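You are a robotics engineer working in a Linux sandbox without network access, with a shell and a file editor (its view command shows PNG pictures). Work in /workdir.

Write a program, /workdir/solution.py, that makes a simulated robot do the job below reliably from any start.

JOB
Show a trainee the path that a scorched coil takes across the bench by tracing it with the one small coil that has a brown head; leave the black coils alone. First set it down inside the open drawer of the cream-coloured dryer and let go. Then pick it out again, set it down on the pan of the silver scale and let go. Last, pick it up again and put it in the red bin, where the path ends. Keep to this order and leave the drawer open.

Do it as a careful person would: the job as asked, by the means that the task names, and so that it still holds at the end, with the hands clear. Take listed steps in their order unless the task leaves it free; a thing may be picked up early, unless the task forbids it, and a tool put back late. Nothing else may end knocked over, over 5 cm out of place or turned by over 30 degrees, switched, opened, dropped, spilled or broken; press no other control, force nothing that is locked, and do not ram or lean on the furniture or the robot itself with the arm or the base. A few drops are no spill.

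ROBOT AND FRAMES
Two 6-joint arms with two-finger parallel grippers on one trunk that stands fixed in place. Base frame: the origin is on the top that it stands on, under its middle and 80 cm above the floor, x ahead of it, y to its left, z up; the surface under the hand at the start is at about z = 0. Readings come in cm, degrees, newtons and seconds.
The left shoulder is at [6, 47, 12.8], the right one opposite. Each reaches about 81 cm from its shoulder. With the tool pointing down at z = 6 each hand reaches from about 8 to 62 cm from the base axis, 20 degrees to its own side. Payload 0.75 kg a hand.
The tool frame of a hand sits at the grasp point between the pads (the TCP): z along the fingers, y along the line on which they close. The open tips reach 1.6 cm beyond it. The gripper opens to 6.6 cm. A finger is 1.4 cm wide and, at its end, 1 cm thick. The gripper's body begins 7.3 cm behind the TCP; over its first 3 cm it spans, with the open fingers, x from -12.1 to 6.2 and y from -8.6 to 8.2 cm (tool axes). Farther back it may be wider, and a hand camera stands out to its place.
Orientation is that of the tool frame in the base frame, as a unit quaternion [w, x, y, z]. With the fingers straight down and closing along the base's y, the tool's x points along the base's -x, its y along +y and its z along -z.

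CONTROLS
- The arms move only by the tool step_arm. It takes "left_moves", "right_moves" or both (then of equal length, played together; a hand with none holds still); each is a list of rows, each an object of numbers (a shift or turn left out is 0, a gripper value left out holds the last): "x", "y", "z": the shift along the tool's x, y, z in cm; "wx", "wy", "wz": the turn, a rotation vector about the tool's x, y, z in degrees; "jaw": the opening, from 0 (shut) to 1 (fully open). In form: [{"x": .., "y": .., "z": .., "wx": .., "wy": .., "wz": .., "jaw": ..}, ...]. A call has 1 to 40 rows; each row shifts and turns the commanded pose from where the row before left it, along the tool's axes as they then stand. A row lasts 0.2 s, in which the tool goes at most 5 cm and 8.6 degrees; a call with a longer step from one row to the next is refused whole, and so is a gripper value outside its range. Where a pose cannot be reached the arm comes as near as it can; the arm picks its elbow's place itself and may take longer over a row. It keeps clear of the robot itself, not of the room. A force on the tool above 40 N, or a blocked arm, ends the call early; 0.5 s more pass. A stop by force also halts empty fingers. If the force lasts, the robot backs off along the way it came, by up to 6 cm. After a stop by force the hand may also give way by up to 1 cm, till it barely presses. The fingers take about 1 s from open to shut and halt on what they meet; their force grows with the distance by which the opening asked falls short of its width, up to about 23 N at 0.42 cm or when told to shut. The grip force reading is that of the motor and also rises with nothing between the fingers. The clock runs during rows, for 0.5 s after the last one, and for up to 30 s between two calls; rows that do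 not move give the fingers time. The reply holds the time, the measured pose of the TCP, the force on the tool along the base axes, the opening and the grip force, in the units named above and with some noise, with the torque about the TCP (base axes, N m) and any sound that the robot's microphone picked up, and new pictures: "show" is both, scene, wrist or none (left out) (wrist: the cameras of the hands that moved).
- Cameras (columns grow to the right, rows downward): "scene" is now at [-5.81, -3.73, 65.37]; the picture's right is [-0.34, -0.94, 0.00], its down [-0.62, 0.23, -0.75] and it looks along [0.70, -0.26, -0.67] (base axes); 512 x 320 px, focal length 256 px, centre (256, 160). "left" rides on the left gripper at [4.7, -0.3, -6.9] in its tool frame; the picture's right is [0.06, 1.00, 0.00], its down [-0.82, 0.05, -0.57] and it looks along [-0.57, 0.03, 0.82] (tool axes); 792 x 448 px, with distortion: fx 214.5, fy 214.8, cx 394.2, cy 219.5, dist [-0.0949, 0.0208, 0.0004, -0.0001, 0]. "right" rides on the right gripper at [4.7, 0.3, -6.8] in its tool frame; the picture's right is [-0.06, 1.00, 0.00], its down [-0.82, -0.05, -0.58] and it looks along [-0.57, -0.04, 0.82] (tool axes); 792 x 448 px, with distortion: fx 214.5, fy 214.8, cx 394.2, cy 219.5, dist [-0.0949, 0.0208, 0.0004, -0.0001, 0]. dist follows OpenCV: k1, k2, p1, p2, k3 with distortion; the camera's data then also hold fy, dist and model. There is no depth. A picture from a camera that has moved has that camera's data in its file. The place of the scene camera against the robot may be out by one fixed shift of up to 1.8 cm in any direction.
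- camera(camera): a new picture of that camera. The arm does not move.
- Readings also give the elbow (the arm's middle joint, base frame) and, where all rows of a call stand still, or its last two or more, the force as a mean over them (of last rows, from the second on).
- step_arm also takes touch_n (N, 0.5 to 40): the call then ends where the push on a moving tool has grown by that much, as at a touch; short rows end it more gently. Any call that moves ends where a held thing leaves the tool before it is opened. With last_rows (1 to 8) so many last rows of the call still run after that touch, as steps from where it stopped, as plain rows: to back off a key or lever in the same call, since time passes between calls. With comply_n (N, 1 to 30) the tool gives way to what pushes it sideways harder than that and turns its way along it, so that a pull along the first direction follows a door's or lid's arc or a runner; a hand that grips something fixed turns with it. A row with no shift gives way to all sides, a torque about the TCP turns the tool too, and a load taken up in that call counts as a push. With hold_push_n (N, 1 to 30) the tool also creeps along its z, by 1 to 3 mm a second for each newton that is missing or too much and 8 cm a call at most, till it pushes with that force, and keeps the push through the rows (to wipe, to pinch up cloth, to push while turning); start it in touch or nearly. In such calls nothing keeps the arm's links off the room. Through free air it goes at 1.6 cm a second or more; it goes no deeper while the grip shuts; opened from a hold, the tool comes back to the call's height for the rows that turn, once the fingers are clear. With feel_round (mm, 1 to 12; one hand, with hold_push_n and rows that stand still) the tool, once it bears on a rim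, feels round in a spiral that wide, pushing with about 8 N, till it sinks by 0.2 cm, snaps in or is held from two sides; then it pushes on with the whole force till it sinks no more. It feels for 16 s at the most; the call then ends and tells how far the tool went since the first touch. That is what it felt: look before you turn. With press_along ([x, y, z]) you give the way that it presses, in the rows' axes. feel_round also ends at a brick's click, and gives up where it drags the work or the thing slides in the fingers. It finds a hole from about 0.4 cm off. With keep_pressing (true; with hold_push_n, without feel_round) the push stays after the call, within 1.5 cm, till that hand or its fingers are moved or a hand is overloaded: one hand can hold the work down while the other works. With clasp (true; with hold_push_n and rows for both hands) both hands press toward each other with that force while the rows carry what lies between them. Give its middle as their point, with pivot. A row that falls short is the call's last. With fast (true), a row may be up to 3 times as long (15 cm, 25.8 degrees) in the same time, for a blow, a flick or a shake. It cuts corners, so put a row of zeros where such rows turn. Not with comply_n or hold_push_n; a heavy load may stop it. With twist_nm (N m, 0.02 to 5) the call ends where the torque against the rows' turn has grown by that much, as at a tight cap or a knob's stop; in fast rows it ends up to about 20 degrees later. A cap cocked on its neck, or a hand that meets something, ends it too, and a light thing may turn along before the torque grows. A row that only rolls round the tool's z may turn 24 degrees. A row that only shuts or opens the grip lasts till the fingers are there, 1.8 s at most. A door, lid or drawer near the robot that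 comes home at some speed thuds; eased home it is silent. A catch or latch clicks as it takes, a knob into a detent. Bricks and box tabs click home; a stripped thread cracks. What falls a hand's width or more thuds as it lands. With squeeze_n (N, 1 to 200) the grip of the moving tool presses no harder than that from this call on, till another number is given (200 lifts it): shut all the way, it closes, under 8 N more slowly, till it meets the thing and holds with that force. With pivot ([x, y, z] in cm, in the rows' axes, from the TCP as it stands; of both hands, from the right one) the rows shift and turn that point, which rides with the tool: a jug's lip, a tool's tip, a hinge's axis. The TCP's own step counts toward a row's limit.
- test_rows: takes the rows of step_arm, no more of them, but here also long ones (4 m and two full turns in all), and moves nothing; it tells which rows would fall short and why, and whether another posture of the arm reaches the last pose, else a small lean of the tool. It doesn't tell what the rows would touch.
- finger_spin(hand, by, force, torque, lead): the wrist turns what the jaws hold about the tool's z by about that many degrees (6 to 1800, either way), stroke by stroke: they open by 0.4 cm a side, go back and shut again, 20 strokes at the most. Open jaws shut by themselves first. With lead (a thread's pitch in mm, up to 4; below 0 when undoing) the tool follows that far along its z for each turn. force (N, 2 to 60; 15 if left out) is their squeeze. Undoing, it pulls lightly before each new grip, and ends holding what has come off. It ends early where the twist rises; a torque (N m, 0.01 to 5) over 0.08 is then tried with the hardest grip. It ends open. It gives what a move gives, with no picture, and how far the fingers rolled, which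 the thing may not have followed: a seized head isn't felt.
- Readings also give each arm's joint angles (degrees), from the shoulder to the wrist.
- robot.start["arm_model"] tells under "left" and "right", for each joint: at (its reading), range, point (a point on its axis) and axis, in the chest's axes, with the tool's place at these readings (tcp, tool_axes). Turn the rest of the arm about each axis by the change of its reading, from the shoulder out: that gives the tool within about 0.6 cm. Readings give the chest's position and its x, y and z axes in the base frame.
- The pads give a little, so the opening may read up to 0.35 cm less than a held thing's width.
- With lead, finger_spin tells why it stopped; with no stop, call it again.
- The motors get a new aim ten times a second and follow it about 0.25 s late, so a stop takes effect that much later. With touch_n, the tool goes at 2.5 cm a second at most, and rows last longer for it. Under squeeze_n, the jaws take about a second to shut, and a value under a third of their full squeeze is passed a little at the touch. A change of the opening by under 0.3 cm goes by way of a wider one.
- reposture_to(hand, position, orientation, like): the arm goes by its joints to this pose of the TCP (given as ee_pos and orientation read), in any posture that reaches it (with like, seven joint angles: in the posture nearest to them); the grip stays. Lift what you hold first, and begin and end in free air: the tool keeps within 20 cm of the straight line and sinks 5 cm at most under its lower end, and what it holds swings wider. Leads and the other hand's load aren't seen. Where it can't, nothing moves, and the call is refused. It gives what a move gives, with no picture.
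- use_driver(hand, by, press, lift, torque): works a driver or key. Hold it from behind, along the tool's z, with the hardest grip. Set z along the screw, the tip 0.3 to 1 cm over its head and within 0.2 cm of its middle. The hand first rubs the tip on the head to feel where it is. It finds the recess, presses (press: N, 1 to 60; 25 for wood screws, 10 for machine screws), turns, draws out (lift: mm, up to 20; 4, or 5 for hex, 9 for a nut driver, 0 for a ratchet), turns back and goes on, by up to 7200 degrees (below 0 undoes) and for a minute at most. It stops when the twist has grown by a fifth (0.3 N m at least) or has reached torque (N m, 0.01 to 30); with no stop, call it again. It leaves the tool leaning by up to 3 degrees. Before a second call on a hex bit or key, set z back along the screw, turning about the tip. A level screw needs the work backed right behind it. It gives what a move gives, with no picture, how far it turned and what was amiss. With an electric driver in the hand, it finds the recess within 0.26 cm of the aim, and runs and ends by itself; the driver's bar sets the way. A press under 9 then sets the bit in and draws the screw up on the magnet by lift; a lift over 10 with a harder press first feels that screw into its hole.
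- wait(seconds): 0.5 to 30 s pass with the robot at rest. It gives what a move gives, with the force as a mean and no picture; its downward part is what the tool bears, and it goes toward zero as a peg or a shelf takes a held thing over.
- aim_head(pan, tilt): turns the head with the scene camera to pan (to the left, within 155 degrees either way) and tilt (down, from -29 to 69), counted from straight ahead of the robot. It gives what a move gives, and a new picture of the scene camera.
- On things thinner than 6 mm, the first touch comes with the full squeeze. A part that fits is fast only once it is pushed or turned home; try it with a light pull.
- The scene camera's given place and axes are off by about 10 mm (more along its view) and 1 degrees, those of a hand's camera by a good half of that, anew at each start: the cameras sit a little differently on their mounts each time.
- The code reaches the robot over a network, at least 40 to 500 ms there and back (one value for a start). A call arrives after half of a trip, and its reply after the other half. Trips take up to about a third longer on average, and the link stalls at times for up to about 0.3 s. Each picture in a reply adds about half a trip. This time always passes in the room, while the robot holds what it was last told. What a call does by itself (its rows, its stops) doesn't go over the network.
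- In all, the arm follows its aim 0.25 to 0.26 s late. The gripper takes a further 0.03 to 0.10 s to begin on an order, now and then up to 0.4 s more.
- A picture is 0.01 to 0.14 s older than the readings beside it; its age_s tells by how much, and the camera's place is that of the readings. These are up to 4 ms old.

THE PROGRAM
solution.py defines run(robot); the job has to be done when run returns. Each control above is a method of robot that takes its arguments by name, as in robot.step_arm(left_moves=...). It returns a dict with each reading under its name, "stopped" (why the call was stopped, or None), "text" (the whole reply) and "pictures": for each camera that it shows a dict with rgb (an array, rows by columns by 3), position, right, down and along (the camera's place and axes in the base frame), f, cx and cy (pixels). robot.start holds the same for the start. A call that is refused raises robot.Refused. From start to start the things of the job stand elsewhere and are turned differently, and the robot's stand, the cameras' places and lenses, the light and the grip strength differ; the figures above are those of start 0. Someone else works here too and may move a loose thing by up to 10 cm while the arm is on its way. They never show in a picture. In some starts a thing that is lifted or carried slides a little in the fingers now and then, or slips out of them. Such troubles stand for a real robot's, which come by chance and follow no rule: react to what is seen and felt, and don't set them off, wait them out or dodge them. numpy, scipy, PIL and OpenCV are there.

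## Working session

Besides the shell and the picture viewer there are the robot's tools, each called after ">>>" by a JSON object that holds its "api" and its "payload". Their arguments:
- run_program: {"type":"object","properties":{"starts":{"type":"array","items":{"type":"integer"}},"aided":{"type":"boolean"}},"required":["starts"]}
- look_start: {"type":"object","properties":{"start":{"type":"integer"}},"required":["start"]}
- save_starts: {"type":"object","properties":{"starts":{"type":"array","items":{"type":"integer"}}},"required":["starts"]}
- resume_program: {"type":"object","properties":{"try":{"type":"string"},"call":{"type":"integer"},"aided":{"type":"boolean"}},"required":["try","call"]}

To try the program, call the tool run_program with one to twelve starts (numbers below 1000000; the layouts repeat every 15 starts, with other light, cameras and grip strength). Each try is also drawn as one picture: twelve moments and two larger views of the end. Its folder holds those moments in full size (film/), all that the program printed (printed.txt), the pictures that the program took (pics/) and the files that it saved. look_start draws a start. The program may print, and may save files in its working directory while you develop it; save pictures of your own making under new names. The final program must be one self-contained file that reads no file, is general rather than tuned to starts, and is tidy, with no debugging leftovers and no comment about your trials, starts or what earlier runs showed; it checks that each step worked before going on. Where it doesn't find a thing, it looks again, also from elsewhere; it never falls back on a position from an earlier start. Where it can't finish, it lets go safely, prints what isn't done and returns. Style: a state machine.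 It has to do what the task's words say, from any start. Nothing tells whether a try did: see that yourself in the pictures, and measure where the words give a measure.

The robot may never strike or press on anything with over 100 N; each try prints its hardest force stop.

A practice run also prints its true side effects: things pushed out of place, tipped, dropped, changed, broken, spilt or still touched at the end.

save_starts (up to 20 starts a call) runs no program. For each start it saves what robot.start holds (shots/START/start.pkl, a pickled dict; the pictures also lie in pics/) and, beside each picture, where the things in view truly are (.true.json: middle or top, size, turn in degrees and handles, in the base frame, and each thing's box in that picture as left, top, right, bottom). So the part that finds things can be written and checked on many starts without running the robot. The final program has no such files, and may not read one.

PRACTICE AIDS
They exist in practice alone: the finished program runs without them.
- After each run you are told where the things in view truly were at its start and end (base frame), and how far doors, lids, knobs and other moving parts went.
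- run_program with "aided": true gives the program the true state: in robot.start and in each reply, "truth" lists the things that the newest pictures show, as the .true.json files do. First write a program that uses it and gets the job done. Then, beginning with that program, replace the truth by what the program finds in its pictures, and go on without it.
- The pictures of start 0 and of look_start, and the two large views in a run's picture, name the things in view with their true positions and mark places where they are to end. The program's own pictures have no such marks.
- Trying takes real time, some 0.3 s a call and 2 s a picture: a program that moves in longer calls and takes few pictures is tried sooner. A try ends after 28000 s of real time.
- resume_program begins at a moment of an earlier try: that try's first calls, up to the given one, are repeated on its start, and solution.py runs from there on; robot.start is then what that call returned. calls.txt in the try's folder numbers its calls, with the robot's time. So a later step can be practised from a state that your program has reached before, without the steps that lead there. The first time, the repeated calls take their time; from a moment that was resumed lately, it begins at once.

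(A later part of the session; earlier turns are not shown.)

>>> {"api": "run_program", "payload": {"starts": [613830,252601,730697,353943,783199,680240,828741,728842,642473,522549,30010,827606]}}

```text
start 613830: the program ran to its end; ended at 379 s after 147 calls; force stops 0; side effects: none; picture: runs/021_start613830/film.png
truly, at the start (base frame, cm): coil part middle [29.2, -22.0, 3.4], turned 73.0 degrees; dryer drawer tray top [35.0, -49.0, 3.0], turned -90.0 degrees; parts scale pan top [60.6, -25.5, 1.8], turned -90.0 degrees; reject bin middle [46.9, 0.5, 2.5], turned -138.0 degrees; coil part middle [38.4, 48.8, 14.2], turned -92.0 degrees; coil part middle [47.2, 48.6, 14.2], turned -91.0 degrees; coil part middle [47.1, 42.6, 14.2], turned -91.0 degrees; coil part middle [47.3, 54.7, 14.2], turned -91.0 degrees; coil part middle [29.5, 42.9, 14.2], turned -91.0 degrees; coil part middle [38.2, 36.6, 14.2], turned -91.0 degrees; coil part middle [29.7, 55.1, 14.2], turned -91.0 degrees; dryer heat switch middle [48.0, -49.0, 15.6], turned to 0.0 degrees (shut 0.0, open 90.0); coil part middle [38.6, 61.0, 14.2], turned -91.0 degrees; coil part middle [47.0, 36.5, 14.2], turned -91.0 degrees; dryer power switch middle [48.0, -40.5, 15.6], turned to 0.0 degrees (shut 0.0, open 90.0); rework tray middle [45.0, 48.5, 6.0], turned -91.0 degrees
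truly, at the end (base frame, cm): coil part middle [47.3, 0.7, 3.8], turned 147.0 degrees; dryer drawer tray top [35.1, -49.0, 3.0], turned -90.0 degrees; parts scale pan top [60.6, -25.5, 1.8], turned -90.0 degrees; reject bin middle [46.9, 0.5, 2.5], turned -138.0 degrees; coil part middle [38.4, 48.8, 14.2], turned -92.0 degrees; coil part middle [47.2, 48.6, 14.2], turned -91.0 degrees; coil part middle [47.1, 42.6, 14.2], turned -91.0 degrees; coil part middle [47.3, 54.7, 14.2], turned -91.0 degrees; coil part middle [38.2, 36.6, 14.2], turned -91.0 degrees; coil part middle [29.5, 42.9, 14.2], turned -91.0 degrees; coil part middle [29.7, 55.1, 14.2], turned -91.0 degrees; coil part middle [38.6, 61.0, 14.2], turned -91.0 degrees; coil part middle [47.0, 36.5, 14.2], turned -91.0 degrees; coil part middle [47.4, 60.9, 14.2], turned -91.0 degrees; rework tray middle [45.0, 48.5, 6.0], turned -91.0 degrees; coil part middle [29.8, 61.2, 14.2], turned -90.0 degrees
truly, parts that move: dryer heat switch turns from 0 (shut) to 90 (open) degrees: 0 at the start, 0 to 0 on the way, 0 at the end; dryer power switch turns from 0 (shut) to 90 (open) degrees: 0 at the start, 0 to 0 on the way, 0 at the end; dryer drawer slides from 0 (shut) to 160 (open) mm: 160 at the start, 158.7 to 160 on the way, 158.8 at the end; dryer start button slides from 0 (shut) to 4 (open) mm: -0 at the start, -0 to -0 on the way, -0 at the end; parts scale tare button slides from 0 (shut) to 2 (open) mm: -0 at the start, -0 to -0 on the way, -0 at the end
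The coil is in its place at the dryer's drawer
The coil is in its place at the scale
The coil is in its place at the red bin
The path is traced

start 252601: the program ran to its end; ended at 323 s after 133 calls; force stops 0; side effects: none; picture: runs/021_start252601/film.png
truly, at the start (base frame, cm): coil part middle [1.7, -31.0, 3.4], turned 66.0 degrees; dryer drawer tray top [35.0, -49.0, 3.0], turned -90.0 degrees; parts scale pan top [33.5, -25.5, 1.8], turned -90.0 degrees; reject bin middle [22.7, -7.5, 2.5], turned 58.0 degrees; coil part middle [38.4, 48.8, 14.2], turned -92.0 degrees; coil part middle [47.2, 48.6, 14.2], turned -91.0 degrees; coil part middle [47.1, 42.5, 14.2], turned -91.0 degrees; coil part middle [47.3, 54.7, 14.2], turned -91.0 degrees; coil part middle [38.2, 36.6, 14.2], turned -91.0 degrees; coil part middle [29.5, 42.9, 14.2], turned -91.0 degrees; coil part middle [29.7, 55.0, 14.2], turned -91.0 degrees; coil part middle [47.0, 36.5, 14.2], turned -91.0 degrees; coil part middle [38.7, 61.0, 14.2], turned -91.0 degrees; coil part middle [47.4, 60.9, 14.2], turned -91.0 degrees; dryer power switch middle [48.0, -40.5, 15.6], turned to 0.0 degrees (shut 0.0, open 90.0); rework tray middle [45.0, 48.5, 6.0], turned -91.0 degrees
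truly, at the end (base frame, cm): coil part middle [22.9, -7.3, 3.8], turned -31.0 degrees; dryer drawer tray top [35.0, -49.0, 3.0], turned -90.0 degrees; parts scale pan top [33.5, -25.5, 1.8], turned -90.0 degrees; reject bin middle [22.7, -7.5, 2.5], turned 58.0 degrees; coil part middle [38.4, 48.8, 14.2], turned -92.0 degrees; coil part middle [47.2, 48.6, 14.2], turned -91.0 degrees; coil part middle [47.1, 42.5, 14.2], turned -91.0 degrees; coil part middle [47.3, 54.7, 14.2], turned -91.0 degrees; coil part middle [38.2, 36.6, 14.2], turned -91.0 degrees; coil part middle [29.5, 42.9, 14.2], turned -91.0 degrees; coil part middle [29.7, 55.0, 14.2], turned -91.0 degrees; coil part middle [38.7, 61.0, 14.2], turned -91.0 degrees; coil part middle [47.0, 36.5, 14.2], turned -91.0 degrees; coil part middle [47.4, 60.9, 14.2], turned -91.0 degrees; rework tray middle [45.0, 48.5, 6.0], turned -91.0 degrees; coil part middle [29.8, 61.2, 14.2], turned -90.0 degrees
truly, parts that move: dryer power switch turns from 0 (shut) to 90 (open) degrees: 0 at the start, 0 to 0 on the way, 0 at the end; parts scale tare button slides from 0 (shut) to 2 (open) mm: -0 at the start, -0 to -0 on the way, -0 at the end; dryer drawer slides from 0 (shut) to 160 (open) mm: 160 at the start, 159.7 to 160 on the way, 159.7 at the end; dryer heat switch turns from 0 (shut) to 90 (open) degrees: 0 at the start, 0 to 0 on the way, 0 at the end; dryer start button slides from 0 (shut) to 4 (open) mm: -0 at the start, -0 to -0 on the way, -0 at the end
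The coil is in its place at the dryer's drawer
The coil is in its place at the scale
The coil is in its place at the red bin
The path is traced

start 730697: the program ran to its end; ended at 313 s after 131 calls; force stops 0; side effects: none; picture: runs/021_start730697/film.png
truly, at the start (base frame, cm): coil part middle [0.8, -31.4, 3.4], turned 79.0 degrees; dryer drawer tray top [35.0, -49.0, 3.0], turned -90.0 degrees; parts scale pan top [38.6, -25.5, 1.8], turned -90.0 degrees; reject bin middle [13.8, -12.3, 2.5], turned -120.0 degrees; coil part middle [38.4, 48.8, 14.2], turned -92.0 degrees; coil part middle [47.2, 48.6, 14.2], turned -91.0 degrees; coil part middle [47.1, 42.6, 14.2], turned -91.0 degrees; coil part middle [47.3, 54.7, 14.2], turned -91.0 degrees; coil part middle [29.5, 42.9, 14.2], turned -91.0 degrees; coil part middle [38.2, 36.6, 14.2], turned -91.0 degrees; coil part middle [29.7, 55.1, 14.2], turned -91.0 degrees; coil part middle [38.6, 61.0, 14.2], turned -91.0 degrees; rework tray middle [45.0, 48.5, 6.0], turned -91.0 degrees; coil part middle [47.4, 60.9, 14.2], turned -91.0 degrees; coil part middle [29.8, 61.2, 14.2], turned -90.0 degrees; coil part middle [38.4, 74.0, 14.2], turned -90.0 degrees
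truly, at the end (base frame, cm): coil part middle [13.6, -11.9, 3.8], turned -16.0 degrees; dryer drawer tray top [35.0, -49.0, 3.0], turned -90.0 degrees; parts scale pan top [38.6, -25.5, 1.8], turned -90.0 degrees; reject bin middle [13.8, -12.3, 2.5], turned -120.0 degrees; coil part middle [38.4, 48.8, 14.2], turned -92.0 degrees; coil part middle [47.2, 48.6, 14.2], turned -91.0 degrees; coil part middle [47.1, 42.6, 14.2], turned -91.0 degrees; coil part middle [47.3, 54.7, 14.2], turned -91.0 degrees; coil part middle [29.5, 42.9, 14.2], turned -91.0 degrees; coil part middle [38.2, 36.6, 14.2], turned -91.0 degrees; coil part middle [29.7, 55.1, 14.2], turned -91.0 degrees; coil part middle [38.6, 61.0, 14.2], turned -91.0 degrees; rework tray middle [45.0, 48.5, 6.0], turned -91.0 degrees; coil part middle [47.0, 36.5, 14.2], turned -91.0 degrees; coil part middle [47.4, 60.9, 14.2], turned -91.0 degrees; coil part middle [29.8, 61.2, 14.2], turned -90.0 degrees
truly, parts that move: dryer drawer slides from 0 (shut) to 160 (open) mm: 160 at the start, 159.9 to 160 on the way, 160 at the end; dryer heat switch turns from 0 (shut) to 90 (open) degrees: 0 at the start, 0 to 0 on the way, 0 at the end; dryer start button slides from 0 (shut) to 4 (open) mm: -0 at the start, -0 to -0 on the way, -0 at the end; dryer power switch turns from 0 (shut) to 90 (open) degrees: 0 at the start, 0 to 0 on the way, 0 at the end
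The coil is in its place at the dryer's drawer
The coil is in its place at the scale
The coil is in its place at the red bin
The path is traced

start 353943: the program ran to its end; ended at 348 s after 158 calls; force stops 0; side effects: none; picture: runs/021_start353943/film.png
truly, at the start (base frame, cm): coil part middle [36.3, -18.9, 3.4], turned 80.0 degrees; dryer drawer tray top [35.0, -49.0, 3.0], turned -90.0 degrees; parts scale pan top [57.7, -25.5, 1.8], turned -90.0 degrees; reject bin middle [49.0, 5.6, 2.5], turned 151.0 degrees; coil part middle [38.4, 48.8, 14.2], turned -92.0 degrees; coil part middle [47.2, 48.6, 14.2], turned -91.0 degrees; coil part middle [47.1, 42.5, 14.2], turned -91.0 degrees; coil part middle [47.3, 54.7, 14.2], turned -91.0 degrees; coil part middle [29.5, 42.9, 14.2], turned -91.0 degrees; coil part middle [38.2, 36.6, 14.2], turned -91.0 degrees; dryer power switch middle [48.0, -40.5, 15.6], turned to 0.0 degrees (shut 0.0, open 90.0); coil part middle [29.7, 55.0, 14.2], turned -91.0 degrees; coil part middle [38.7, 61.0, 14.2], turned -91.0 degrees; coil part middle [47.0, 36.5, 14.2], turned -91.0 degrees; coil part middle [29.8, 61.2, 14.2], turned -90.0 degrees; rework tray middle [45.0, 48.5, 6.0], turned -91.0 degrees
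truly, at the end (base frame, cm): coil part middle [48.5, 4.6, 3.8], turned 151.0 degrees; dryer drawer tray top [35.0, -49.0, 3.0], turned -90.0 degrees; parts scale pan top [57.7, -25.5, 1.8], turned -90.0 degrees; reject bin middle [49.0, 5.6, 2.5], turned 152.0 degrees; coil part middle [38.4, 48.8, 14.2], turned -92.0 degrees; coil part middle [47.2, 48.6, 14.2], turned -91.0 degrees; coil part middle [47.1, 42.5, 14.2], turned -91.0 degrees; coil part middle [47.3, 54.7, 14.2], turned -91.0 degrees; coil part middle [29.5, 42.9, 14.2], turned -91.0 degrees; coil part middle [38.2, 36.6, 14.2], turned -91.0 degrees; coil part middle [29.7, 55.0, 14.2], turned -91.0 degrees; coil part middle [38.7, 61.0, 14.2], turned -91.0 degrees; coil part middle [47.0, 36.5, 14.2], turned -91.0 degrees; coil part middle [47.4, 60.9, 14.2], turned -91.0 degrees; coil part middle [29.8, 61.2, 14.2], turned -90.0 degrees; rework tray middle [45.0, 48.5, 6.0], turned -91.0 degrees
truly, parts that move: dryer power switch turns from 0 (shut) to 90 (open) degrees: 0 at the start, 0 to 0 on the way, 0 at the end; dryer heat switch turns from 0 (shut) to 90 (open) degrees: 0 at the start, 0 to 0 on the way, 0 at the end; parts scale tare button slides from 0 (shut) to 2 (open) mm: -0 at the start, -0 to -0 on the way, -0 at the end; dryer drawer slides from 0 (shut) to 160 (open) mm: 160 at the start, 159 to 160 on the way, 159.7 at the end; dryer start button slides from 0 (shut) to 4 (open) mm: -0 at the start, -0 to -0 on the way, -0 at the end; press lever turns from 0 (shut) to 65 (open) degrees: -0 at the start, -0 to -0 on the way, -0 at the end
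The coil is in its place at the dryer's drawer
The coil is in its place at the scale
The coil is in its place at the red bin
The path is traced

start 783199: the program ran to its end; ended at 310 s after 136 calls; force stops 0; side effects: none; picture: runs/021_start783199/film.png
truly, at the start (base frame, cm): coil part middle [8.0, -16.7, 3.4], turned 132.0 degrees; dryer drawer tray top [35.0, -34.0, 3.0], turned -90.0 degrees; parts scale pan top [33.1, -10.5, 1.8], turned -90.0 degrees; reject bin middle [8.4, 17.1, 2.5], turned -22.0 degrees; coil part middle [38.2, 51.6, 14.2], turned -91.0 degrees; dryer heat switch middle [48.0, -34.0, 15.6], turned to 0.0 degrees (shut 0.0, open 90.0); coil part middle [47.0, 51.5, 14.2], turned -91.0 degrees; dryer start button middle [48.0, -42.5, 14.6], slid to -0.0 (shut 0.0, open 0.4); coil part middle [47.1, 57.5, 14.2], turned -91.0 degrees; dryer power switch middle [48.0, -25.5, 15.6], turned to 0.0 degrees (shut 0.0, open 90.0); coil part middle [29.6, 57.9, 14.2], turned -91.0 degrees; press ram middle [28.5, 33.0, 16.8], slid to -0.0 (shut 0.0, open 3.1); press lever middle [29.9, 29.0, 27.8], turned to -0.0 degrees (shut 0.0, open 65.0); coil part middle [38.4, 63.8, 14.2], turned -92.0 degrees; dryer drawer middle [30.5, -34.0, 4.9], slid to 16.0 (shut 0.0, open 16.0); rework tray middle [45.0, 63.5, 6.0], turned -91.0 degrees
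truly, at the end (base frame, cm): coil part middle [8.3, 17.4, 3.8], turned -156.0 degrees; dryer drawer tray top [35.0, -34.0, 3.0], turned -90.0 degrees; parts scale pan top [33.1, -10.5, 1.8], turned -90.0 degrees; reject bin middle [8.4, 17.3, 2.5], turned -22.0 degrees; coil part middle [38.2, 51.6, 14.2], turned -91.0 degrees; coil part middle [47.0, 51.5, 14.2], turned -91.0 degrees; coil part middle [47.1, 57.5, 14.2], turned -91.0 degrees; coil part middle [29.6, 57.9, 14.2], turned -91.0 degrees; press ram middle [28.5, 33.0, 16.8], slid to -0.0 (shut 0.0, open 3.1); press lever middle [29.9, 29.0, 27.8], turned to -0.0 degrees (shut 0.0, open 65.0); coil part middle [38.4, 63.8, 14.2], turned -92.0 degrees; coil part middle [47.2, 63.6, 14.2], turned -91.0 degrees; rework tray middle [45.0, 63.5, 6.0], turned -91.0 degrees; coil part middle [47.3, 69.7, 14.2], turned -91.0 degrees; coil part middle [29.7, 70.0, 14.2], turned -91.0 degrees; dryer start button middle [48.0, -42.5, 14.6], slid to -0.0 (shut 0.0, open 0.4)
truly, parts that move: dryer heat switch turns from 0 (shut) to 90 (open) degrees: 0 at the start, 0 to 0 on the way, 0 at the end; dryer start button slides from 0 (shut) to 4 (open) mm: -0 at the start, -0 to -0 on the way, -0 at the end; dryer power switch turns from 0 (shut) to 90 (open) degrees: 0 at the start, 0 to 0 on the way, 0 at the end; press ram slides from 0 (shut) to 31 (open) mm: -0 at the start, -0 to -0 on the way, -0 at the end; press lever turns from 0 (shut) to 65 (open) degrees: -0 at the start, -0 to -0 on the way, -0 at the end; dryer drawer slides from 0 (shut) to 160 (open) mm: 160 at the start, 159.6 to 160 on the way, 159.6 at the end; parts scale tare button slides from 0 (shut) to 2 (open) mm: -0 at the start, -0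 to -0 on the way, -0 at the end
The coil is in its place at the dryer's drawer
The coil is in its place at the scale
The coil is in its place at the red bin
The path is traced

start 680240: the program ran to its end; ended at 331 s after 133 calls; force stops 0; side effects: none; picture: runs/021_start680240/film.png
truly, at the start (base frame, cm): coil part middle [21.5, -35.3, 3.4], turned 46.0 degrees; dryer drawer tray top [35.0, -54.0, 3.0], turned -90.0 degrees; parts scale pan top [41.8, -20.7, 1.8], turned -90.0 degrees; reject bin middle [19.7, -0.9, 2.5], turned -83.0 degrees; coil part middle [38.4, 43.8, 14.2], turned -92.0 degrees; dryer power switch middle [48.0, -45.5, 15.6], turned to 0.0 degrees (shut 0.0, open 90.0); coil part middle [47.3, 49.7, 14.2], turned -91.0 degrees; coil part middle [38.7, 56.0, 14.2], turned -91.0 degrees; coil part middle [47.2, 43.6, 14.2], turned -91.0 degrees; coil part middle [29.7, 50.0, 14.2], turned -91.0 degrees; coil part middle [47.4, 55.9, 14.2], turned -91.0 degrees; coil part middle [47.1, 37.5, 14.2], turned -91.0 degrees; dryer heat switch middle [48.0, -54.0, 15.6], turned to 0.0 degrees (shut 0.0, open 90.0); coil part middle [29.8, 56.2, 14.2], turned -90.0 degrees; coil part middle [29.5, 37.9, 14.2], turned -91.0 degrees; tenth test probe middle [38.4, 69.0, 28.0], slid to -0.0 (shut 0.0, open 0.6)
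truly, at the end (base frame, cm): coil part middle [20.0, -0.6, 3.8], turned -23.0 degrees; dryer drawer tray top [35.0, -54.0, 3.0], turned -90.0 degrees; parts scale pan top [41.8, -20.7, 1.8], turned -90.0 degrees; reject bin middle [19.7, -0.9, 2.5], turned -83.0 degrees; coil part middle [38.4, 43.8, 14.2], turned -92.0 degrees; coil part middle [47.3, 49.7, 14.2], turned -91.0 degrees; coil part middle [38.7, 56.0, 14.2], turned -91.0 degrees; coil part middle [47.2, 43.6, 14.2], turned -91.0 degrees; coil part middle [29.7, 50.0, 14.2], turned -91.0 degrees; coil part middle [47.4, 55.9, 14.2], turned -91.0 degrees; coil part middle [47.1, 37.5, 14.2], turned -91.0 degrees; coil part middle [29.8, 56.2, 14.2], turned -90.0 degrees; coil part middle [29.5, 37.9, 14.2], turned -91.0 degrees; tenth test probe middle [38.4, 69.0, 28.0], slid to -0.0 (shut 0.0, open 0.6); coil part middle [38.2, 31.6, 14.2], turned -91.0 degrees; rework tray middle [45.0, 43.5, 6.0], turned -91.0 degrees
truly, parts that move: dryer power switch turns from 0 (shut) to 90 (open) degrees: 0 at the start, 0 to 0 on the way, 0 at the end; dryer heat switch turns from 0 (shut) to 90 (open) degrees: 0 at the start, 0 to 0 on the way, 0 at the end; tenth test probe slides from 0 (shut) to 6 (open) mm: -0 at the start, -0 to -0 on the way, -0 at the end; dryer drawer slides from 0 (shut) to 160 (open) mm: 160 at the start, 159.9 to 160 on the way, 160 at the end; parts scale tare button slides from 0 (shut) to 2 (open) mm: -0 at the start, -0 to -0 on the way, -0 at the end; dryer start button slides from 0 (shut) to 4 (open) mm: -0 at the start, -0 to -0 on the way, -0 at the end; press lever turns from 0 (shut) to 65 (open) degrees: -0 at the start, -0 to -0 on the way, -0 at the end; press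 ram slides from 0 (shut) to 31 (open) mm: -0 at the start, -0 to -0 on the way, -0 at the end
The coil is in its place at the dryer's drawer
The coil is in its place at the scale
The coil is in its place at the red bin
The path is traced

start 828741: the program ran to its end; ended at 362 s after 154 calls; force stops 0; side effects: none; picture: runs/021_start828741/film.png
truly, at the start (base frame, cm): coil part middle [19.1, -32.4, 3.4], turned -7.0 degrees; dryer drawer tray top [35.0, -49.0, 3.0], turned -90.0 degrees; parts scale pan top [56.7, -25.5, 1.8], turned -90.0 degrees; reject bin middle [53.8, -5.8, 2.5], turned -154.0 degrees; coil part middle [38.4, 48.8, 14.2], turned -92.0 degrees; coil part middle [47.2, 48.6, 14.2], turned -91.0 degrees; coil part middle [47.1, 42.6, 14.2], turned -91.0 degrees; coil part middle [47.3, 54.7, 14.2], turned -91.0 degrees; coil part middle [38.2, 36.6, 14.2], turned -91.0 degrees; coil part middle [29.5, 42.9, 14.2], turned -91.0 degrees; coil part middle [29.7, 55.1, 14.2], turned -91.0 degrees; coil part middle [38.6, 61.0, 14.2], turned -91.0 degrees; coil part middle [47.0, 36.5, 14.2], turned -91.0 degrees; coil part middle [29.8, 61.2, 14.2], turned -90.0 degrees; rework tray middle [45.0, 48.5, 6.0], turned -91.0 degrees; tenth test probe middle [38.4, 74.0, 28.0], slid to -0.0 (shut 0.0, open 0.6)
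truly, at the end (base frame, cm): coil part middle [54.3, -5.4, 3.8], turned -49.0 degrees; dryer drawer tray top [35.1, -49.0, 3.0], turned -90.0 degrees; parts scale pan top [56.7, -25.5, 1.8], turned -90.0 degrees; reject bin middle [53.9, -5.7, 2.5], turned -154.0 degrees; coil part middle [38.4, 48.8, 14.2], turned -92.0 degrees; coil part middle [47.2, 48.6, 14.2], turned -91.0 degrees; coil part middle [47.1, 42.6, 14.2], turned -91.0 degrees; coil part middle [47.3, 54.7, 14.2], turned -91.0 degrees; coil part middle [38.2, 36.6, 14.2], turned -91.0 degrees; coil part middle [29.5, 42.9, 14.2], turned -91.0 degrees; coil part middle [29.7, 55.1, 14.2], turned -91.0 degrees; coil part middle [38.6, 61.0, 14.2], turned -91.0 degrees; coil part middle [47.0, 36.5, 14.2], turned -91.0 degrees; coil part middle [47.4, 60.9, 14.2], turned -91.0 degrees; coil part middle [29.8, 61.2, 14.2], turned -90.0 degrees; rework tray middle [45.0, 48.5, 6.0], turned -91.0 degrees
truly, parts that move: tenth test probe slides from 0 (shut) to 6 (open) mm: -0 at the start, -0 to -0 on the way, -0 at the end; dryer heat switch turns from 0 (shut) to 90 (open) degrees: 0 at the start, 0 to 0 on the way, 0 at the end; dryer drawer slides from 0 (shut) to 160 (open) mm: 160 at the start, 158.6 to 160 on the way, 158.6 at the end; dryer start button slides from 0 (shut) to 4 (open) mm: -0 at the start, -0 to -0 on the way, -0 at the end; dryer power switch turns from 0 (shut) to 90 (open) degrees: 0 at the start, 0 to 0 on the way, 0 at the end; parts scale tare button slides from 0 (shut) to 2 (open) mm: -0 at the start, -0 to -0 on the way, -0 at the end
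The coil is in its place at the dryer's drawer
The coil is in its place at the scale
The coil is in its place at the red bin
The path is traced

start 728842: the program ran to its end; ended at 315 s after 134 calls; force stops 0; side effects: none; picture: runs/021_start728842/film.png
truly, at the start (base frame, cm): coil part middle [7.4, -22.2, 3.4], turned 150.0 degrees; dryer drawer tray top [35.0, -49.0, 3.0], turned -90.0 degrees; parts scale pan top [41.8, -17.7, 1.8], turned -90.0 degrees; reject bin middle [36.5, 1.5, 2.5], turned -44.0 degrees; coil part middle [38.4, 48.8, 14.2], turned -92.0 degrees; coil part middle [47.2, 48.6, 14.2], turned -91.0 degrees; coil part middle [47.1, 42.6, 14.2], turned -91.0 degrees; coil part middle [47.3, 54.7, 14.2], turned -91.0 degrees; coil part middle [38.2, 36.6, 14.2], turned -91.0 degrees; coil part middle [38.6, 61.0, 14.2], turned -91.0 degrees; rework tray middle [45.0, 48.5, 6.0], turned -91.0 degrees; coil part middle [47.0, 36.5, 14.2], turned -91.0 degrees; coil part middle [47.4, 60.9, 14.2], turned -91.0 degrees; coil part middle [29.8, 61.2, 14.2], turned -90.0 degrees; coil part middle [38.4, 74.0, 14.2], turned -90.0 degrees; coil part middle [42.8, 74.0, 14.2], turned -90.0 degrees
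truly, at the end (base frame, cm): coil part middle [36.6, 2.1, 3.8], turned -179.0 degrees; dryer drawer tray top [35.2, -49.0, 3.0], turned -90.0 degrees; parts scale pan top [41.8, -17.7, 1.8], turned -90.0 degrees; reject bin middle [36.5, 1.5, 2.5], turned -44.0 degrees; coil part middle [38.4, 48.8, 14.2], turned -92.0 degrees; coil part middle [47.2, 48.6, 14.2], turned -91.0 degrees; coil part middle [47.1, 42.6, 14.2], turned -91.0 degrees; coil part middle [47.3, 54.7, 14.2], turned -91.0 degrees; coil part middle [29.5, 42.9, 14.2], turned -91.0 degrees; coil part middle [38.2, 36.6, 14.2], turned -91.0 degrees; coil part middle [29.7, 55.1, 14.2], turned -91.0 degrees; coil part middle [38.6, 61.0, 14.2], turned -91.0 degrees; rework tray middle [45.0, 48.5, 6.0], turned -91.0 degrees; coil part middle [47.0, 36.5, 14.2], turned -91.0 degrees; coil part middle [47.4, 60.9, 14.2], turned -91.0 degrees; coil part middle [29.8, 61.2, 14.2], turned -90.0 degrees
truly, parts that move: dryer heat switch turns from 0 (shut) to 90 (open) degrees: 0 at the start, 0 to 0 on the way, 0 at the end; dryer drawer slides from 0 (shut) to 160 (open) mm: 160 at the start, 158 to 160 on the way, 158.1 at the end; dryer power switch turns from 0 (shut) to 90 (open) degrees: 0 at the start, 0 to 0 on the way, 0 at the end; parts scale tare button slides from 0 (shut) to 2 (open) mm: -0 at the start, -0 to -0 on the way, -0 at the end; press lever turns from 0 (shut) to 65 (open) degrees: -0 at the start, -0 to -0 on the way, -0 at the end
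The coil is in its place at the dryer's drawer
The coil is in its place at the scale
The coil is in its place at the red bin
The path is traced

start 642473: the program ran to its end; ended at 366 s after 143 calls; force stops 0; side effects: none; picture: runs/021_start642473/film.png
truly, at the start (base frame, cm): coil part middle [10.2, -22.1, 3.4], turned 83.0 degrees; dryer drawer tray top [35.0, -49.0, 3.0], turned -90.0 degrees; parts scale pan top [38.7, -25.5, 1.8], turned -90.0 degrees; reject bin middle [21.6, 4.2, 2.5], turned 169.0 degrees; coil part middle [38.4, 48.8, 14.2], turned -92.0 degrees; coil part middle [47.2, 48.6, 14.2], turned -91.0 degrees; coil part middle [47.1, 42.5, 14.2], turned -91.0 degrees; coil part middle [47.3, 54.7, 14.2], turned -91.0 degrees; coil part middle [38.2, 36.6, 14.2], turned -91.0 degrees; coil part middle [29.5, 42.9, 14.2], turned -91.0 degrees; coil part middle [29.7, 55.0, 14.2], turned -91.0 degrees; coil part middle [47.0, 36.5, 14.2], turned -91.0 degrees; coil part middle [38.7, 61.0, 14.2], turned -91.0 degrees; dryer power switch middle [48.0, -40.5, 15.6], turned to 0.0 degrees (shut 0.0, open 90.0); dryer heat switch middle [48.0, -49.0, 15.6], turned to 0.0 degrees (shut 0.0, open 90.0); coil part middle [29.8, 61.2, 14.2], turned -90.0 degrees
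truly, at the end (base frame, cm): coil part middle [21.9, 4.2, 3.8], turned -161.0 degrees; dryer drawer tray top [35.1, -49.0, 3.0], turned -90.0 degrees; parts scale pan top [38.7, -25.5, 1.8], turned -90.0 degrees; reject bin middle [21.6, 4.2, 2.5], turned 169.0 degrees; coil part middle [38.4, 48.8, 14.2], turned -92.0 degrees; coil part middle [47.2, 48.6, 14.2], turned -91.0 degrees; coil part middle [47.1, 42.5, 14.2], turned -91.0 degrees; coil part middle [47.3, 54.7, 14.2], turned -91.0 degrees; coil part middle [29.5, 42.9, 14.2], turned -91.0 degrees; coil part middle [38.2, 36.6, 14.2], turned -91.0 degrees; coil part middle [29.7, 55.0, 14.2], turned -91.0 degrees; coil part middle [38.7, 61.0, 14.2], turned -91.0 degrees; coil part middle [47.0, 36.5, 14.2], turned -91.0 degrees; coil part middle [47.4, 60.9, 14.2], turned -91.0 degrees; coil part middle [29.8, 61.2, 14.2], turned -90.0 degrees; rework tray middle [45.0, 48.5, 6.0], turned -91.0 degrees
truly, parts that move: dryer power switch turns from 0 (shut) to 90 (open) degrees: 0 at the start, 0 to 0 on the way, 0 at the end; dryer heat switch turns from 0 (shut) to 90 (open) degrees: 0 at the start, 0 to 0 on the way, 0 at the end; parts scale tare button slides from 0 (shut) to 2 (open) mm: -0 at the start, -0 to -0 on the way, -0 at the end; dryer drawer slides from 0 (shut) to 160 (open) mm: 160 at the start, 158.3 to 160 on the way, 158.7 at the end; press lever turns from 0 (shut) to 65 (open) degrees: -0 at the start, -0 to -0 on the way, -0 at the end; press ram slides from 0 (shut) to 31 (open) mm: -0 at the start, -0 to -0 on the way, -0 at the end
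The coil is in its place at the dryer's drawer
The coil is in its place at the scale
The coil is in its place at the red bin
The path is traced

start 522549: the program ran to its end; ended at 470 s after 167 calls; force stops 0; side effects: none; picture: runs/021_start522549/film.png
truly, at the start (base frame, cm): coil part middle [32.3, -26.1, 3.4], turned -121.0 degrees; dryer drawer tray top [35.0, -49.0, 3.0], turned -90.0 degrees; parts scale pan top [59.5, -25.5, 1.8], turned -90.0 degrees; reject bin middle [56.8, 3.7, 2.5], turned -172.0 degrees; coil part middle [38.4, 48.8, 14.2], turned -92.0 degrees; dryer heat switch middle [48.0, -49.0, 15.6], turned to 0.0 degrees (shut 0.0, open 90.0); coil part middle [47.2, 48.6, 14.2], turned -91.0 degrees; dryer power switch middle [48.0, -40.5, 15.6], turned to 0.0 degrees (shut 0.0, open 90.0); coil part middle [47.1, 42.5, 14.2], turned -91.0 degrees; coil part middle [47.3, 54.7, 14.2], turned -91.0 degrees; coil part middle [38.2, 36.6, 14.2], turned -91.0 degrees; coil part middle [29.5, 42.9, 14.2], turned -91.0 degrees; coil part middle [29.7, 55.0, 14.2], turned -91.0 degrees; coil part middle [47.0, 36.5, 14.2], turned -91.0 degrees; coil part middle [38.7, 61.0, 14.2], turned -91.0 degrees; dryer start button middle [48.0, -57.5, 14.6], slid to -0.0 (shut 0.0, open 0.4)
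truly, at the end (base frame, cm): coil part middle [57.1, 4.9, 3.8], turned -82.0 degrees; dryer drawer tray top [35.0, -49.0, 3.0], turned -90.0 degrees; parts scale pan top [59.5, -25.5, 1.8], turned -90.0 degrees; reject bin middle [56.8, 3.7, 2.5], turned -172.0 degrees; coil part middle [38.4, 48.8, 14.2], turned -92.0 degrees; coil part middle [47.2, 48.6, 14.2], turned -91.0 degrees; coil part middle [47.1, 42.5, 14.2], turned -91.0 degrees; coil part middle [47.3, 54.7, 14.2], turned -91.0 degrees; coil part middle [38.2, 36.6, 14.2], turned -91.0 degrees; coil part middle [29.5, 42.9, 14.2], turned -91.0 degrees; coil part middle [29.7, 55.0, 14.2], turned -91.0 degrees; coil part middle [47.0, 36.5, 14.2], turned -91.0 degrees; coil part middle [38.7, 61.0, 14.2], turned -91.0 degrees; coil part middle [47.4, 60.9, 14.2], turned -91.0 degrees; coil part middle [29.8, 61.2, 14.2], turned -90.0 degrees; rework tray middle [45.0, 48.5, 6.0], turned -91.0 degrees
truly, parts that move: dryer heat switch turns from 0 (shut) to 90 (open) degrees: 0 at the start, 0 to 0 on the way, 0 at the end; dryer power switch turns from 0 (shut) to 90 (open) degrees: 0 at the start, 0 to 0 on the way, 0 at the end; dryer start button slides from 0 (shut) to 4 (open) mm: -0 at the start, -0 to -0 on the way, -0 at the end; parts scale tare button slides from 0 (shut) to 2 (open) mm: -0 at the start, -0 to -0 on the way, -0 at the end; dryer drawer slides from 0 (shut) to 160 (open) mm: 160 at the start, 158.9 to 160 on the way, 159.8 at the end; press lever turns from 0 (shut) to 65 (open) degrees: -0 at the start, -0 to -0 on the way, -0 at the end; press ram slides from 0 (shut) to 31 (open) mm: -0 at the start, -0 to -0 on the way, -0 at the end
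The coil is in its place at the dryer's drawer
The coil is in its place at the scale
The coil is in its place at the red bin
The path is traced

start 30010: the program ran to its end; ended at 394 s after 143 calls; force stops 0; side effects: none; picture: runs/021_start30010/film.png
truly, at the start (base frame, cm): coil part middle [7.2, -6.0, 3.4], turned -54.0 degrees; dryer drawer tray top [35.0, -34.0, 3.0], turned -90.0 degrees; parts scale pan top [25.3, -10.5, 1.8], turned -90.0 degrees; reject bin middle [12.4, 13.4, 2.5], turned 91.0 degrees; coil part middle [38.2, 51.6, 14.2], turned -91.0 degrees; coil part middle [47.0, 51.5, 14.2], turned -91.0 degrees; dryer heat switch middle [48.0, -34.0, 15.6], turned to 0.0 degrees (shut 0.0, open 90.0); dryer power switch middle [48.0, -25.5, 15.6], turned to 0.0 degrees (shut 0.0, open 90.0); coil part middle [47.1, 57.5, 14.2], turned -91.0 degrees; coil part middle [29.6, 57.9, 14.2], turned -91.0 degrees; press ram middle [28.5, 33.0, 16.8], slid to -0.0 (shut 0.0, open 3.1); press lever middle [29.9, 29.0, 27.8], turned to -0.0 degrees (shut 0.0, open 65.0); coil part middle [38.4, 63.8, 14.2], turned -92.0 degrees; dryer start button middle [48.0, -42.5, 14.6], slid to -0.0 (shut 0.0, open 0.4); coil part middle [47.2, 63.6, 14.2], turned -91.0 degrees; dryer drawer middle [30.5, -34.0, 4.9], slid to 16.0 (shut 0.0, open 16.0)
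truly, at the end (base frame, cm): coil part middle [12.6, 13.9, 3.8], turned -179.0 degrees; dryer drawer tray top [35.0, -34.0, 3.0], turned -90.0 degrees; parts scale pan top [25.3, -10.5, 1.8], turned -90.0 degrees; reject bin middle [12.4, 13.4, 2.5], turned 91.0 degrees; coil part middle [38.2, 51.6, 14.2], turned -91.0 degrees; coil part middle [47.0, 51.5, 14.2], turned -91.0 degrees; coil part middle [47.1, 57.5, 14.2], turned -91.0 degrees; coil part middle [29.6, 57.9, 14.2], turned -91.0 degrees; press ram middle [28.5, 33.0, 16.8], slid to -0.0 (shut 0.0, open 3.1); press lever middle [29.9, 29.0, 27.8], turned to -0.0 degrees (shut 0.0, open 65.0); coil part middle [38.4, 63.8, 14.2], turned -92.0 degrees; coil part middle [47.2, 63.6, 14.2], turned -91.0 degrees; rework tray middle [45.0, 63.5, 6.0], turned -91.0 degrees; coil part middle [47.3, 69.7, 14.2], turned -91.0 degrees; coil part middle [29.7, 70.0, 14.2], turned -91.0 degrees; dryer start button middle [48.0, -42.5, 14.6], slid to -0.0 (shut 0.0, open 0.4)
truly, parts that move: dryer heat switch turns from 0 (shut) to 90 (open) degrees: 0 at the start, 0 to 0 on the way, 0 at the end; dryer power switch turns from 0 (shut) to 90 (open) degrees: 0 at the start, 0 to 0 on the way, 0 at the end; press ram slides from 0 (shut) to 31 (open) mm: -0 at the start, -0 to -0 on the way, -0 at the end; press lever turns from 0 (shut) to 65 (open) degrees: -0 at the start, -0 to -0 on the way, -0 at the end; dryer start button slides from 0 (shut) to 4 (open) mm: -0 at the start, -0 to -0 on the way, -0 at the end; dryer drawer slides from 0 (shut) to 160 (open) mm: 160 at the start, 159.6 to 160 on the way, 159.6 at the end; parts scale tare button slides from 0 (shut) to 2 (open) mm: -0 at the start, -0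 to -0 on the way, -0 at the end
The coil is in its place at the dryer's drawer
The coil is in its place at the scale
The coil is in its place at the red bin
The path is traced

start 827606: the program ran to its end; ended at 350 s after 144 calls; force stops 0; side effects: none; picture: runs/021_start827606/film.png
truly, at the start (base frame, cm): coil part middle [26.4, -32.9, 3.4], turned -75.0 degrees; dryer drawer tray top [35.0, -54.0, 3.0], turned -90.0 degrees; parts scale pan top [48.3, -30.5, 1.8], turned -90.0 degrees; reject bin middle [46.8, -1.6, 2.5], turned 174.0 degrees; coil part middle [38.4, 43.8, 14.2], turned -92.0 degrees; coil part middle [47.3, 49.7, 14.2], turned -91.0 degrees; coil part middle [38.6, 56.0, 14.2], turned -91.0 degrees; coil part middle [47.2, 43.6, 14.2], turned -91.0 degrees; coil part middle [29.7, 50.1, 14.2], turned -91.0 degrees; coil part middle [47.4, 55.9, 14.2], turned -91.0 degrees; coil part middle [47.1, 37.6, 14.2], turned -91.0 degrees; coil part middle [29.8, 56.2, 14.2], turned -90.0 degrees; coil part middle [29.5, 37.9, 14.2], turned -91.0 degrees; tenth test probe middle [38.4, 69.0, 28.0], slid to -0.0 (shut 0.0, open 0.6); coil part middle [38.2, 31.6, 14.2], turned -91.0 degrees; ninth test probe middle [38.4, 71.0, 28.0], slid to -0.0 (shut 0.0, open 0.6)
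truly, at the end (base frame, cm): coil part middle [46.7, -1.1, 3.8], turned -66.0 degrees; dryer drawer tray top [35.1, -54.0, 3.0], turned -90.0 degrees; parts scale pan top [48.3, -30.5, 1.8], turned -90.0 degrees; reject bin middle [46.8, -1.6, 2.5], turned 174.0 degrees; coil part middle [38.4, 43.8, 14.2], turned -92.0 degrees; coil part middle [47.3, 49.7, 14.2], turned -91.0 degrees; coil part middle [38.6, 56.0, 14.2], turned -91.0 degrees; coil part middle [47.2, 43.6, 14.2], turned -91.0 degrees; coil part middle [29.7, 50.1, 14.2], turned -91.0 degrees; coil part middle [47.4, 55.9, 14.2], turned -91.0 degrees; coil part middle [47.1, 37.6, 14.2], turned -91.0 degrees; coil part middle [29.8, 56.2, 14.2], turned -90.0 degrees; coil part middle [29.5, 37.9, 14.2], turned -91.0 degrees; tenth test probe middle [38.4, 69.0, 28.0], slid to -0.0 (shut 0.0, open 0.6); coil part middle [38.2, 31.6, 14.2], turned -91.0 degrees; ninth test probe middle [38.4, 71.0, 28.0], slid to -0.0 (shut 0.0, open 0.6)
truly, parts that move: tenth test probe slides from 0 (shut) to 6 (open) mm: -0 at the start, -0 to -0 on the way, -0 at the end; ninth test probe slides from 0 (shut) to 6 (open) mm: -0 at the start, -0 to -0 on the way, -0 at the end; parts scale tare button slides from 0 (shut) to 2 (open) mm: -0 at the start, -0 to -0 on the way, -0 at the end; dryer power switch turns from 0 (shut) to 90 (open) degrees: 0 at the start, 0 to 0 on the way, 0 at the end; dryer drawer slides from 0 (shut) to 160 (open) mm: 160 at the start, 158.6 to 160 on the way, 158.7 at the end; dryer heat switch turns from 0 (shut) to 90 (open) degrees: 0 at the start, 0 to 0 on the way, 0 at the end; press lever turns from 0 (shut) to 65 (open) degrees: -0 at the start, -0 to -0 on the way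, -0 at the end; press ram slides from 0 (shut) to 31 (open) mm: -0 at the start, -0 to -0 on the way, -0 at the end
The coil is in its place at the dryer's drawer
The coil is in its place at the scale
The coil is in its place at the red bin
The path is traced
```

```bash
cd /workdir && ls runs/021_start522549 runs/021_start522549/pics | head -90 | tr '\n' ' '; echo; head -c 1500 runs/021_start522549/calls.txt; for d in runs/021_*; do echo $d $(ls $d/pics/*right*.png $d/pics/*right*.jpg 2>/dev/null | wc -l); done
```

```text
runs/021_start522549: calls.txt film film.png pics printed.txt solution.py  runs/021_start522549/pics: 000_left.json 000_left.png 000_right.json 000_right.png 000_scene.json 000_scene.png 003_scene.json 003_scene.png 004_scene.json 004_scene.png 007_right.json 007_right.png 011_right.json 011_right.png 014_right.json 014_right.png 017_right.json 017_right.png 030_right.json 030_right.png 037_right.json 037_right.png 040_right.json 040_right.png 062_right.json 062_right.png 066_right.json 066_right.png 070_right.json 070_right.png 072_right.json 072_right.png 084_right.json 084_right.png 092_right.json 092_right.png 094_right.json 094_right.png 118_right.json 118_right.png 122_right.json 122_right.png 127_right.json 127_right.png 133_right.json 133_right.png 138_right.json 138_right.png 144_right.json 144_right.png 148_right.json 148_right.png 151_right.json 151_right.png 164_right.json 164_right.png 169_right.json 169_right.png 172_right.json 172_right.png 200_right.json 200_right.png 
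1 3.3 s step_arm
2 4.7 s step_arm
3 6.1 s aim_head
4 8.3 s aim_head
5 32.9 s step_arm
6 34.1 s step_arm
7 40.8 s step_arm
8 43.5 s step_arm
9 44.7 s step_arm
10 48.9 s step_arm
11 50.1 s step_arm
12 54.1 s step_arm
13 55.2 s step_arm
14 58.9 s step_arm
15 60.7 s step_arm
16 62.5 s step_arm
17 64.4 s step_arm
18 66.2 s step_arm
19 68.0 s step_arm
20 69.8 s step_arm
21 71.6 s step_arm
22 73.3 s step_arm
23 74.5 s step_arm
24 79.8 s step_arm
25 82.9 s step_arm
26 86.3 s step_arm
27 89.5 s step_arm
28 90.7 s step_arm
29 98.8 s step_arm
30 100.0 s step_arm
31 108.2 s step_arm
32 110.0 s step_arm
33 111.7 s step_arm
34 113.4 s step_arm
35 115.2 s step_arm
36 117.1 s step_arm
37 118.8 s step_arm
38 120.5 s step_arm
39 122.3 s step_arm
40 124.0 s step_arm
41 126.2 s step_arm
42 127.9 s step_arm
43 129.2 s step_arm
44 130.9 s step_arm
45 134.1 s step_arm
46 138.1 s step_arm
47 139.2 s step_arm
48 150.0 s step_arm
49 151.9 s step_arm
50 153.2 s step_arm
51 157.8 s step_arm
52 159.2 s step_arm
53 160.3 s step_arm
54 164.5 s step_arm
55 165.7 s step_arm
56 169.9 s step_arm
57 171.7 s step_arm
58 173.6 s step_arm
59 175.3 s step_arm
60 177.0 s step_arm
61 178.8 s step_arm
62 180.6 s step_arm
63 182.4 s step_arm
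64 184.2 s step_arm
65 185.5 s step_arm
66 191.4 s step_arm
67 194.6 s step_arm
68 196.9 s step_arm
69 199.7 s step_arm
70 202.5 s step_arm
71 203.6 s step_arm
72 210.1 s step_arm
73 211.2 s step_arm
74 216.6 s step_arm
75 217.8 s step_arm
76 219.6 s step_arm
77 220.8 s step_arm
78runs/021_start252601 23
runs/021_start30010 23
runs/021_start353943 23
runs/021_start522549 27
runs/021_start613830 23
runs/021_start642473 23
runs/021_start680240 23
runs/021_start728842 23
runs/021_start730697 23
runs/021_start783199 23
runs/021_start827606 23
runs/021_start828741 23
```

```bash
cd /workdir && cat > dev/sheet.py <<'E'
import glob,sys,cv2,numpy as np
# nominal order: start, (vantage, 3 approach, grasp, carry, set_down) x3, last look
rows=[]
for d in sorted(glob.glob(f'runs/{sys.argv[1]}_*')):
    P=sorted(glob.glob(d+'/pics/*_right.png'))
    idx=(8,15,len(P)-1)
    ims=[]
    for i in idx:
        im=cv2.imread(P[i])[0:280,196:596];im=cv2.resize(im,(260,182),interpolation=cv2.INTER_AREA)
        cv2.putText(im,d.split('start')[1]+' '+P[i].split('/')[-1][:3],(3,176),0,.45,(0,255,255),1);ims.append(im)
    rows.append(np.hstack(ims))
if len(rows)%2: rows.append(rows[0]*0)
cv2.imwrite('pics/sheet.png',np.vstack([np.hstack(rows[i:i+2]) for i in range(0,len(rows),2)]))
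E
python dev/sheet.py 021; python - <<'E'
import glob,cv2,numpy as np
P=sorted(glob.glob('/workdir/runs/021_start522549/pics/*_right.png'))[13:]
ims=[]
for p in P:
    im=cv2.resize(cv2.imread(p),(396,224),interpolation=cv2.INTER_AREA);cv2.putText(im,p.split('/')[-1][:3],(3,216),0,.6,(0,255,255),1);ims.append(im)
while len(ims)%4: ims.append(ims[0]*0)
cv2.imwrite('/workdir/pics/m2.png',np.vstack([np.hstack(ims[i:i+4]) for i in range(0,len(ims),4)]))
E
```

```text
(no output)
```

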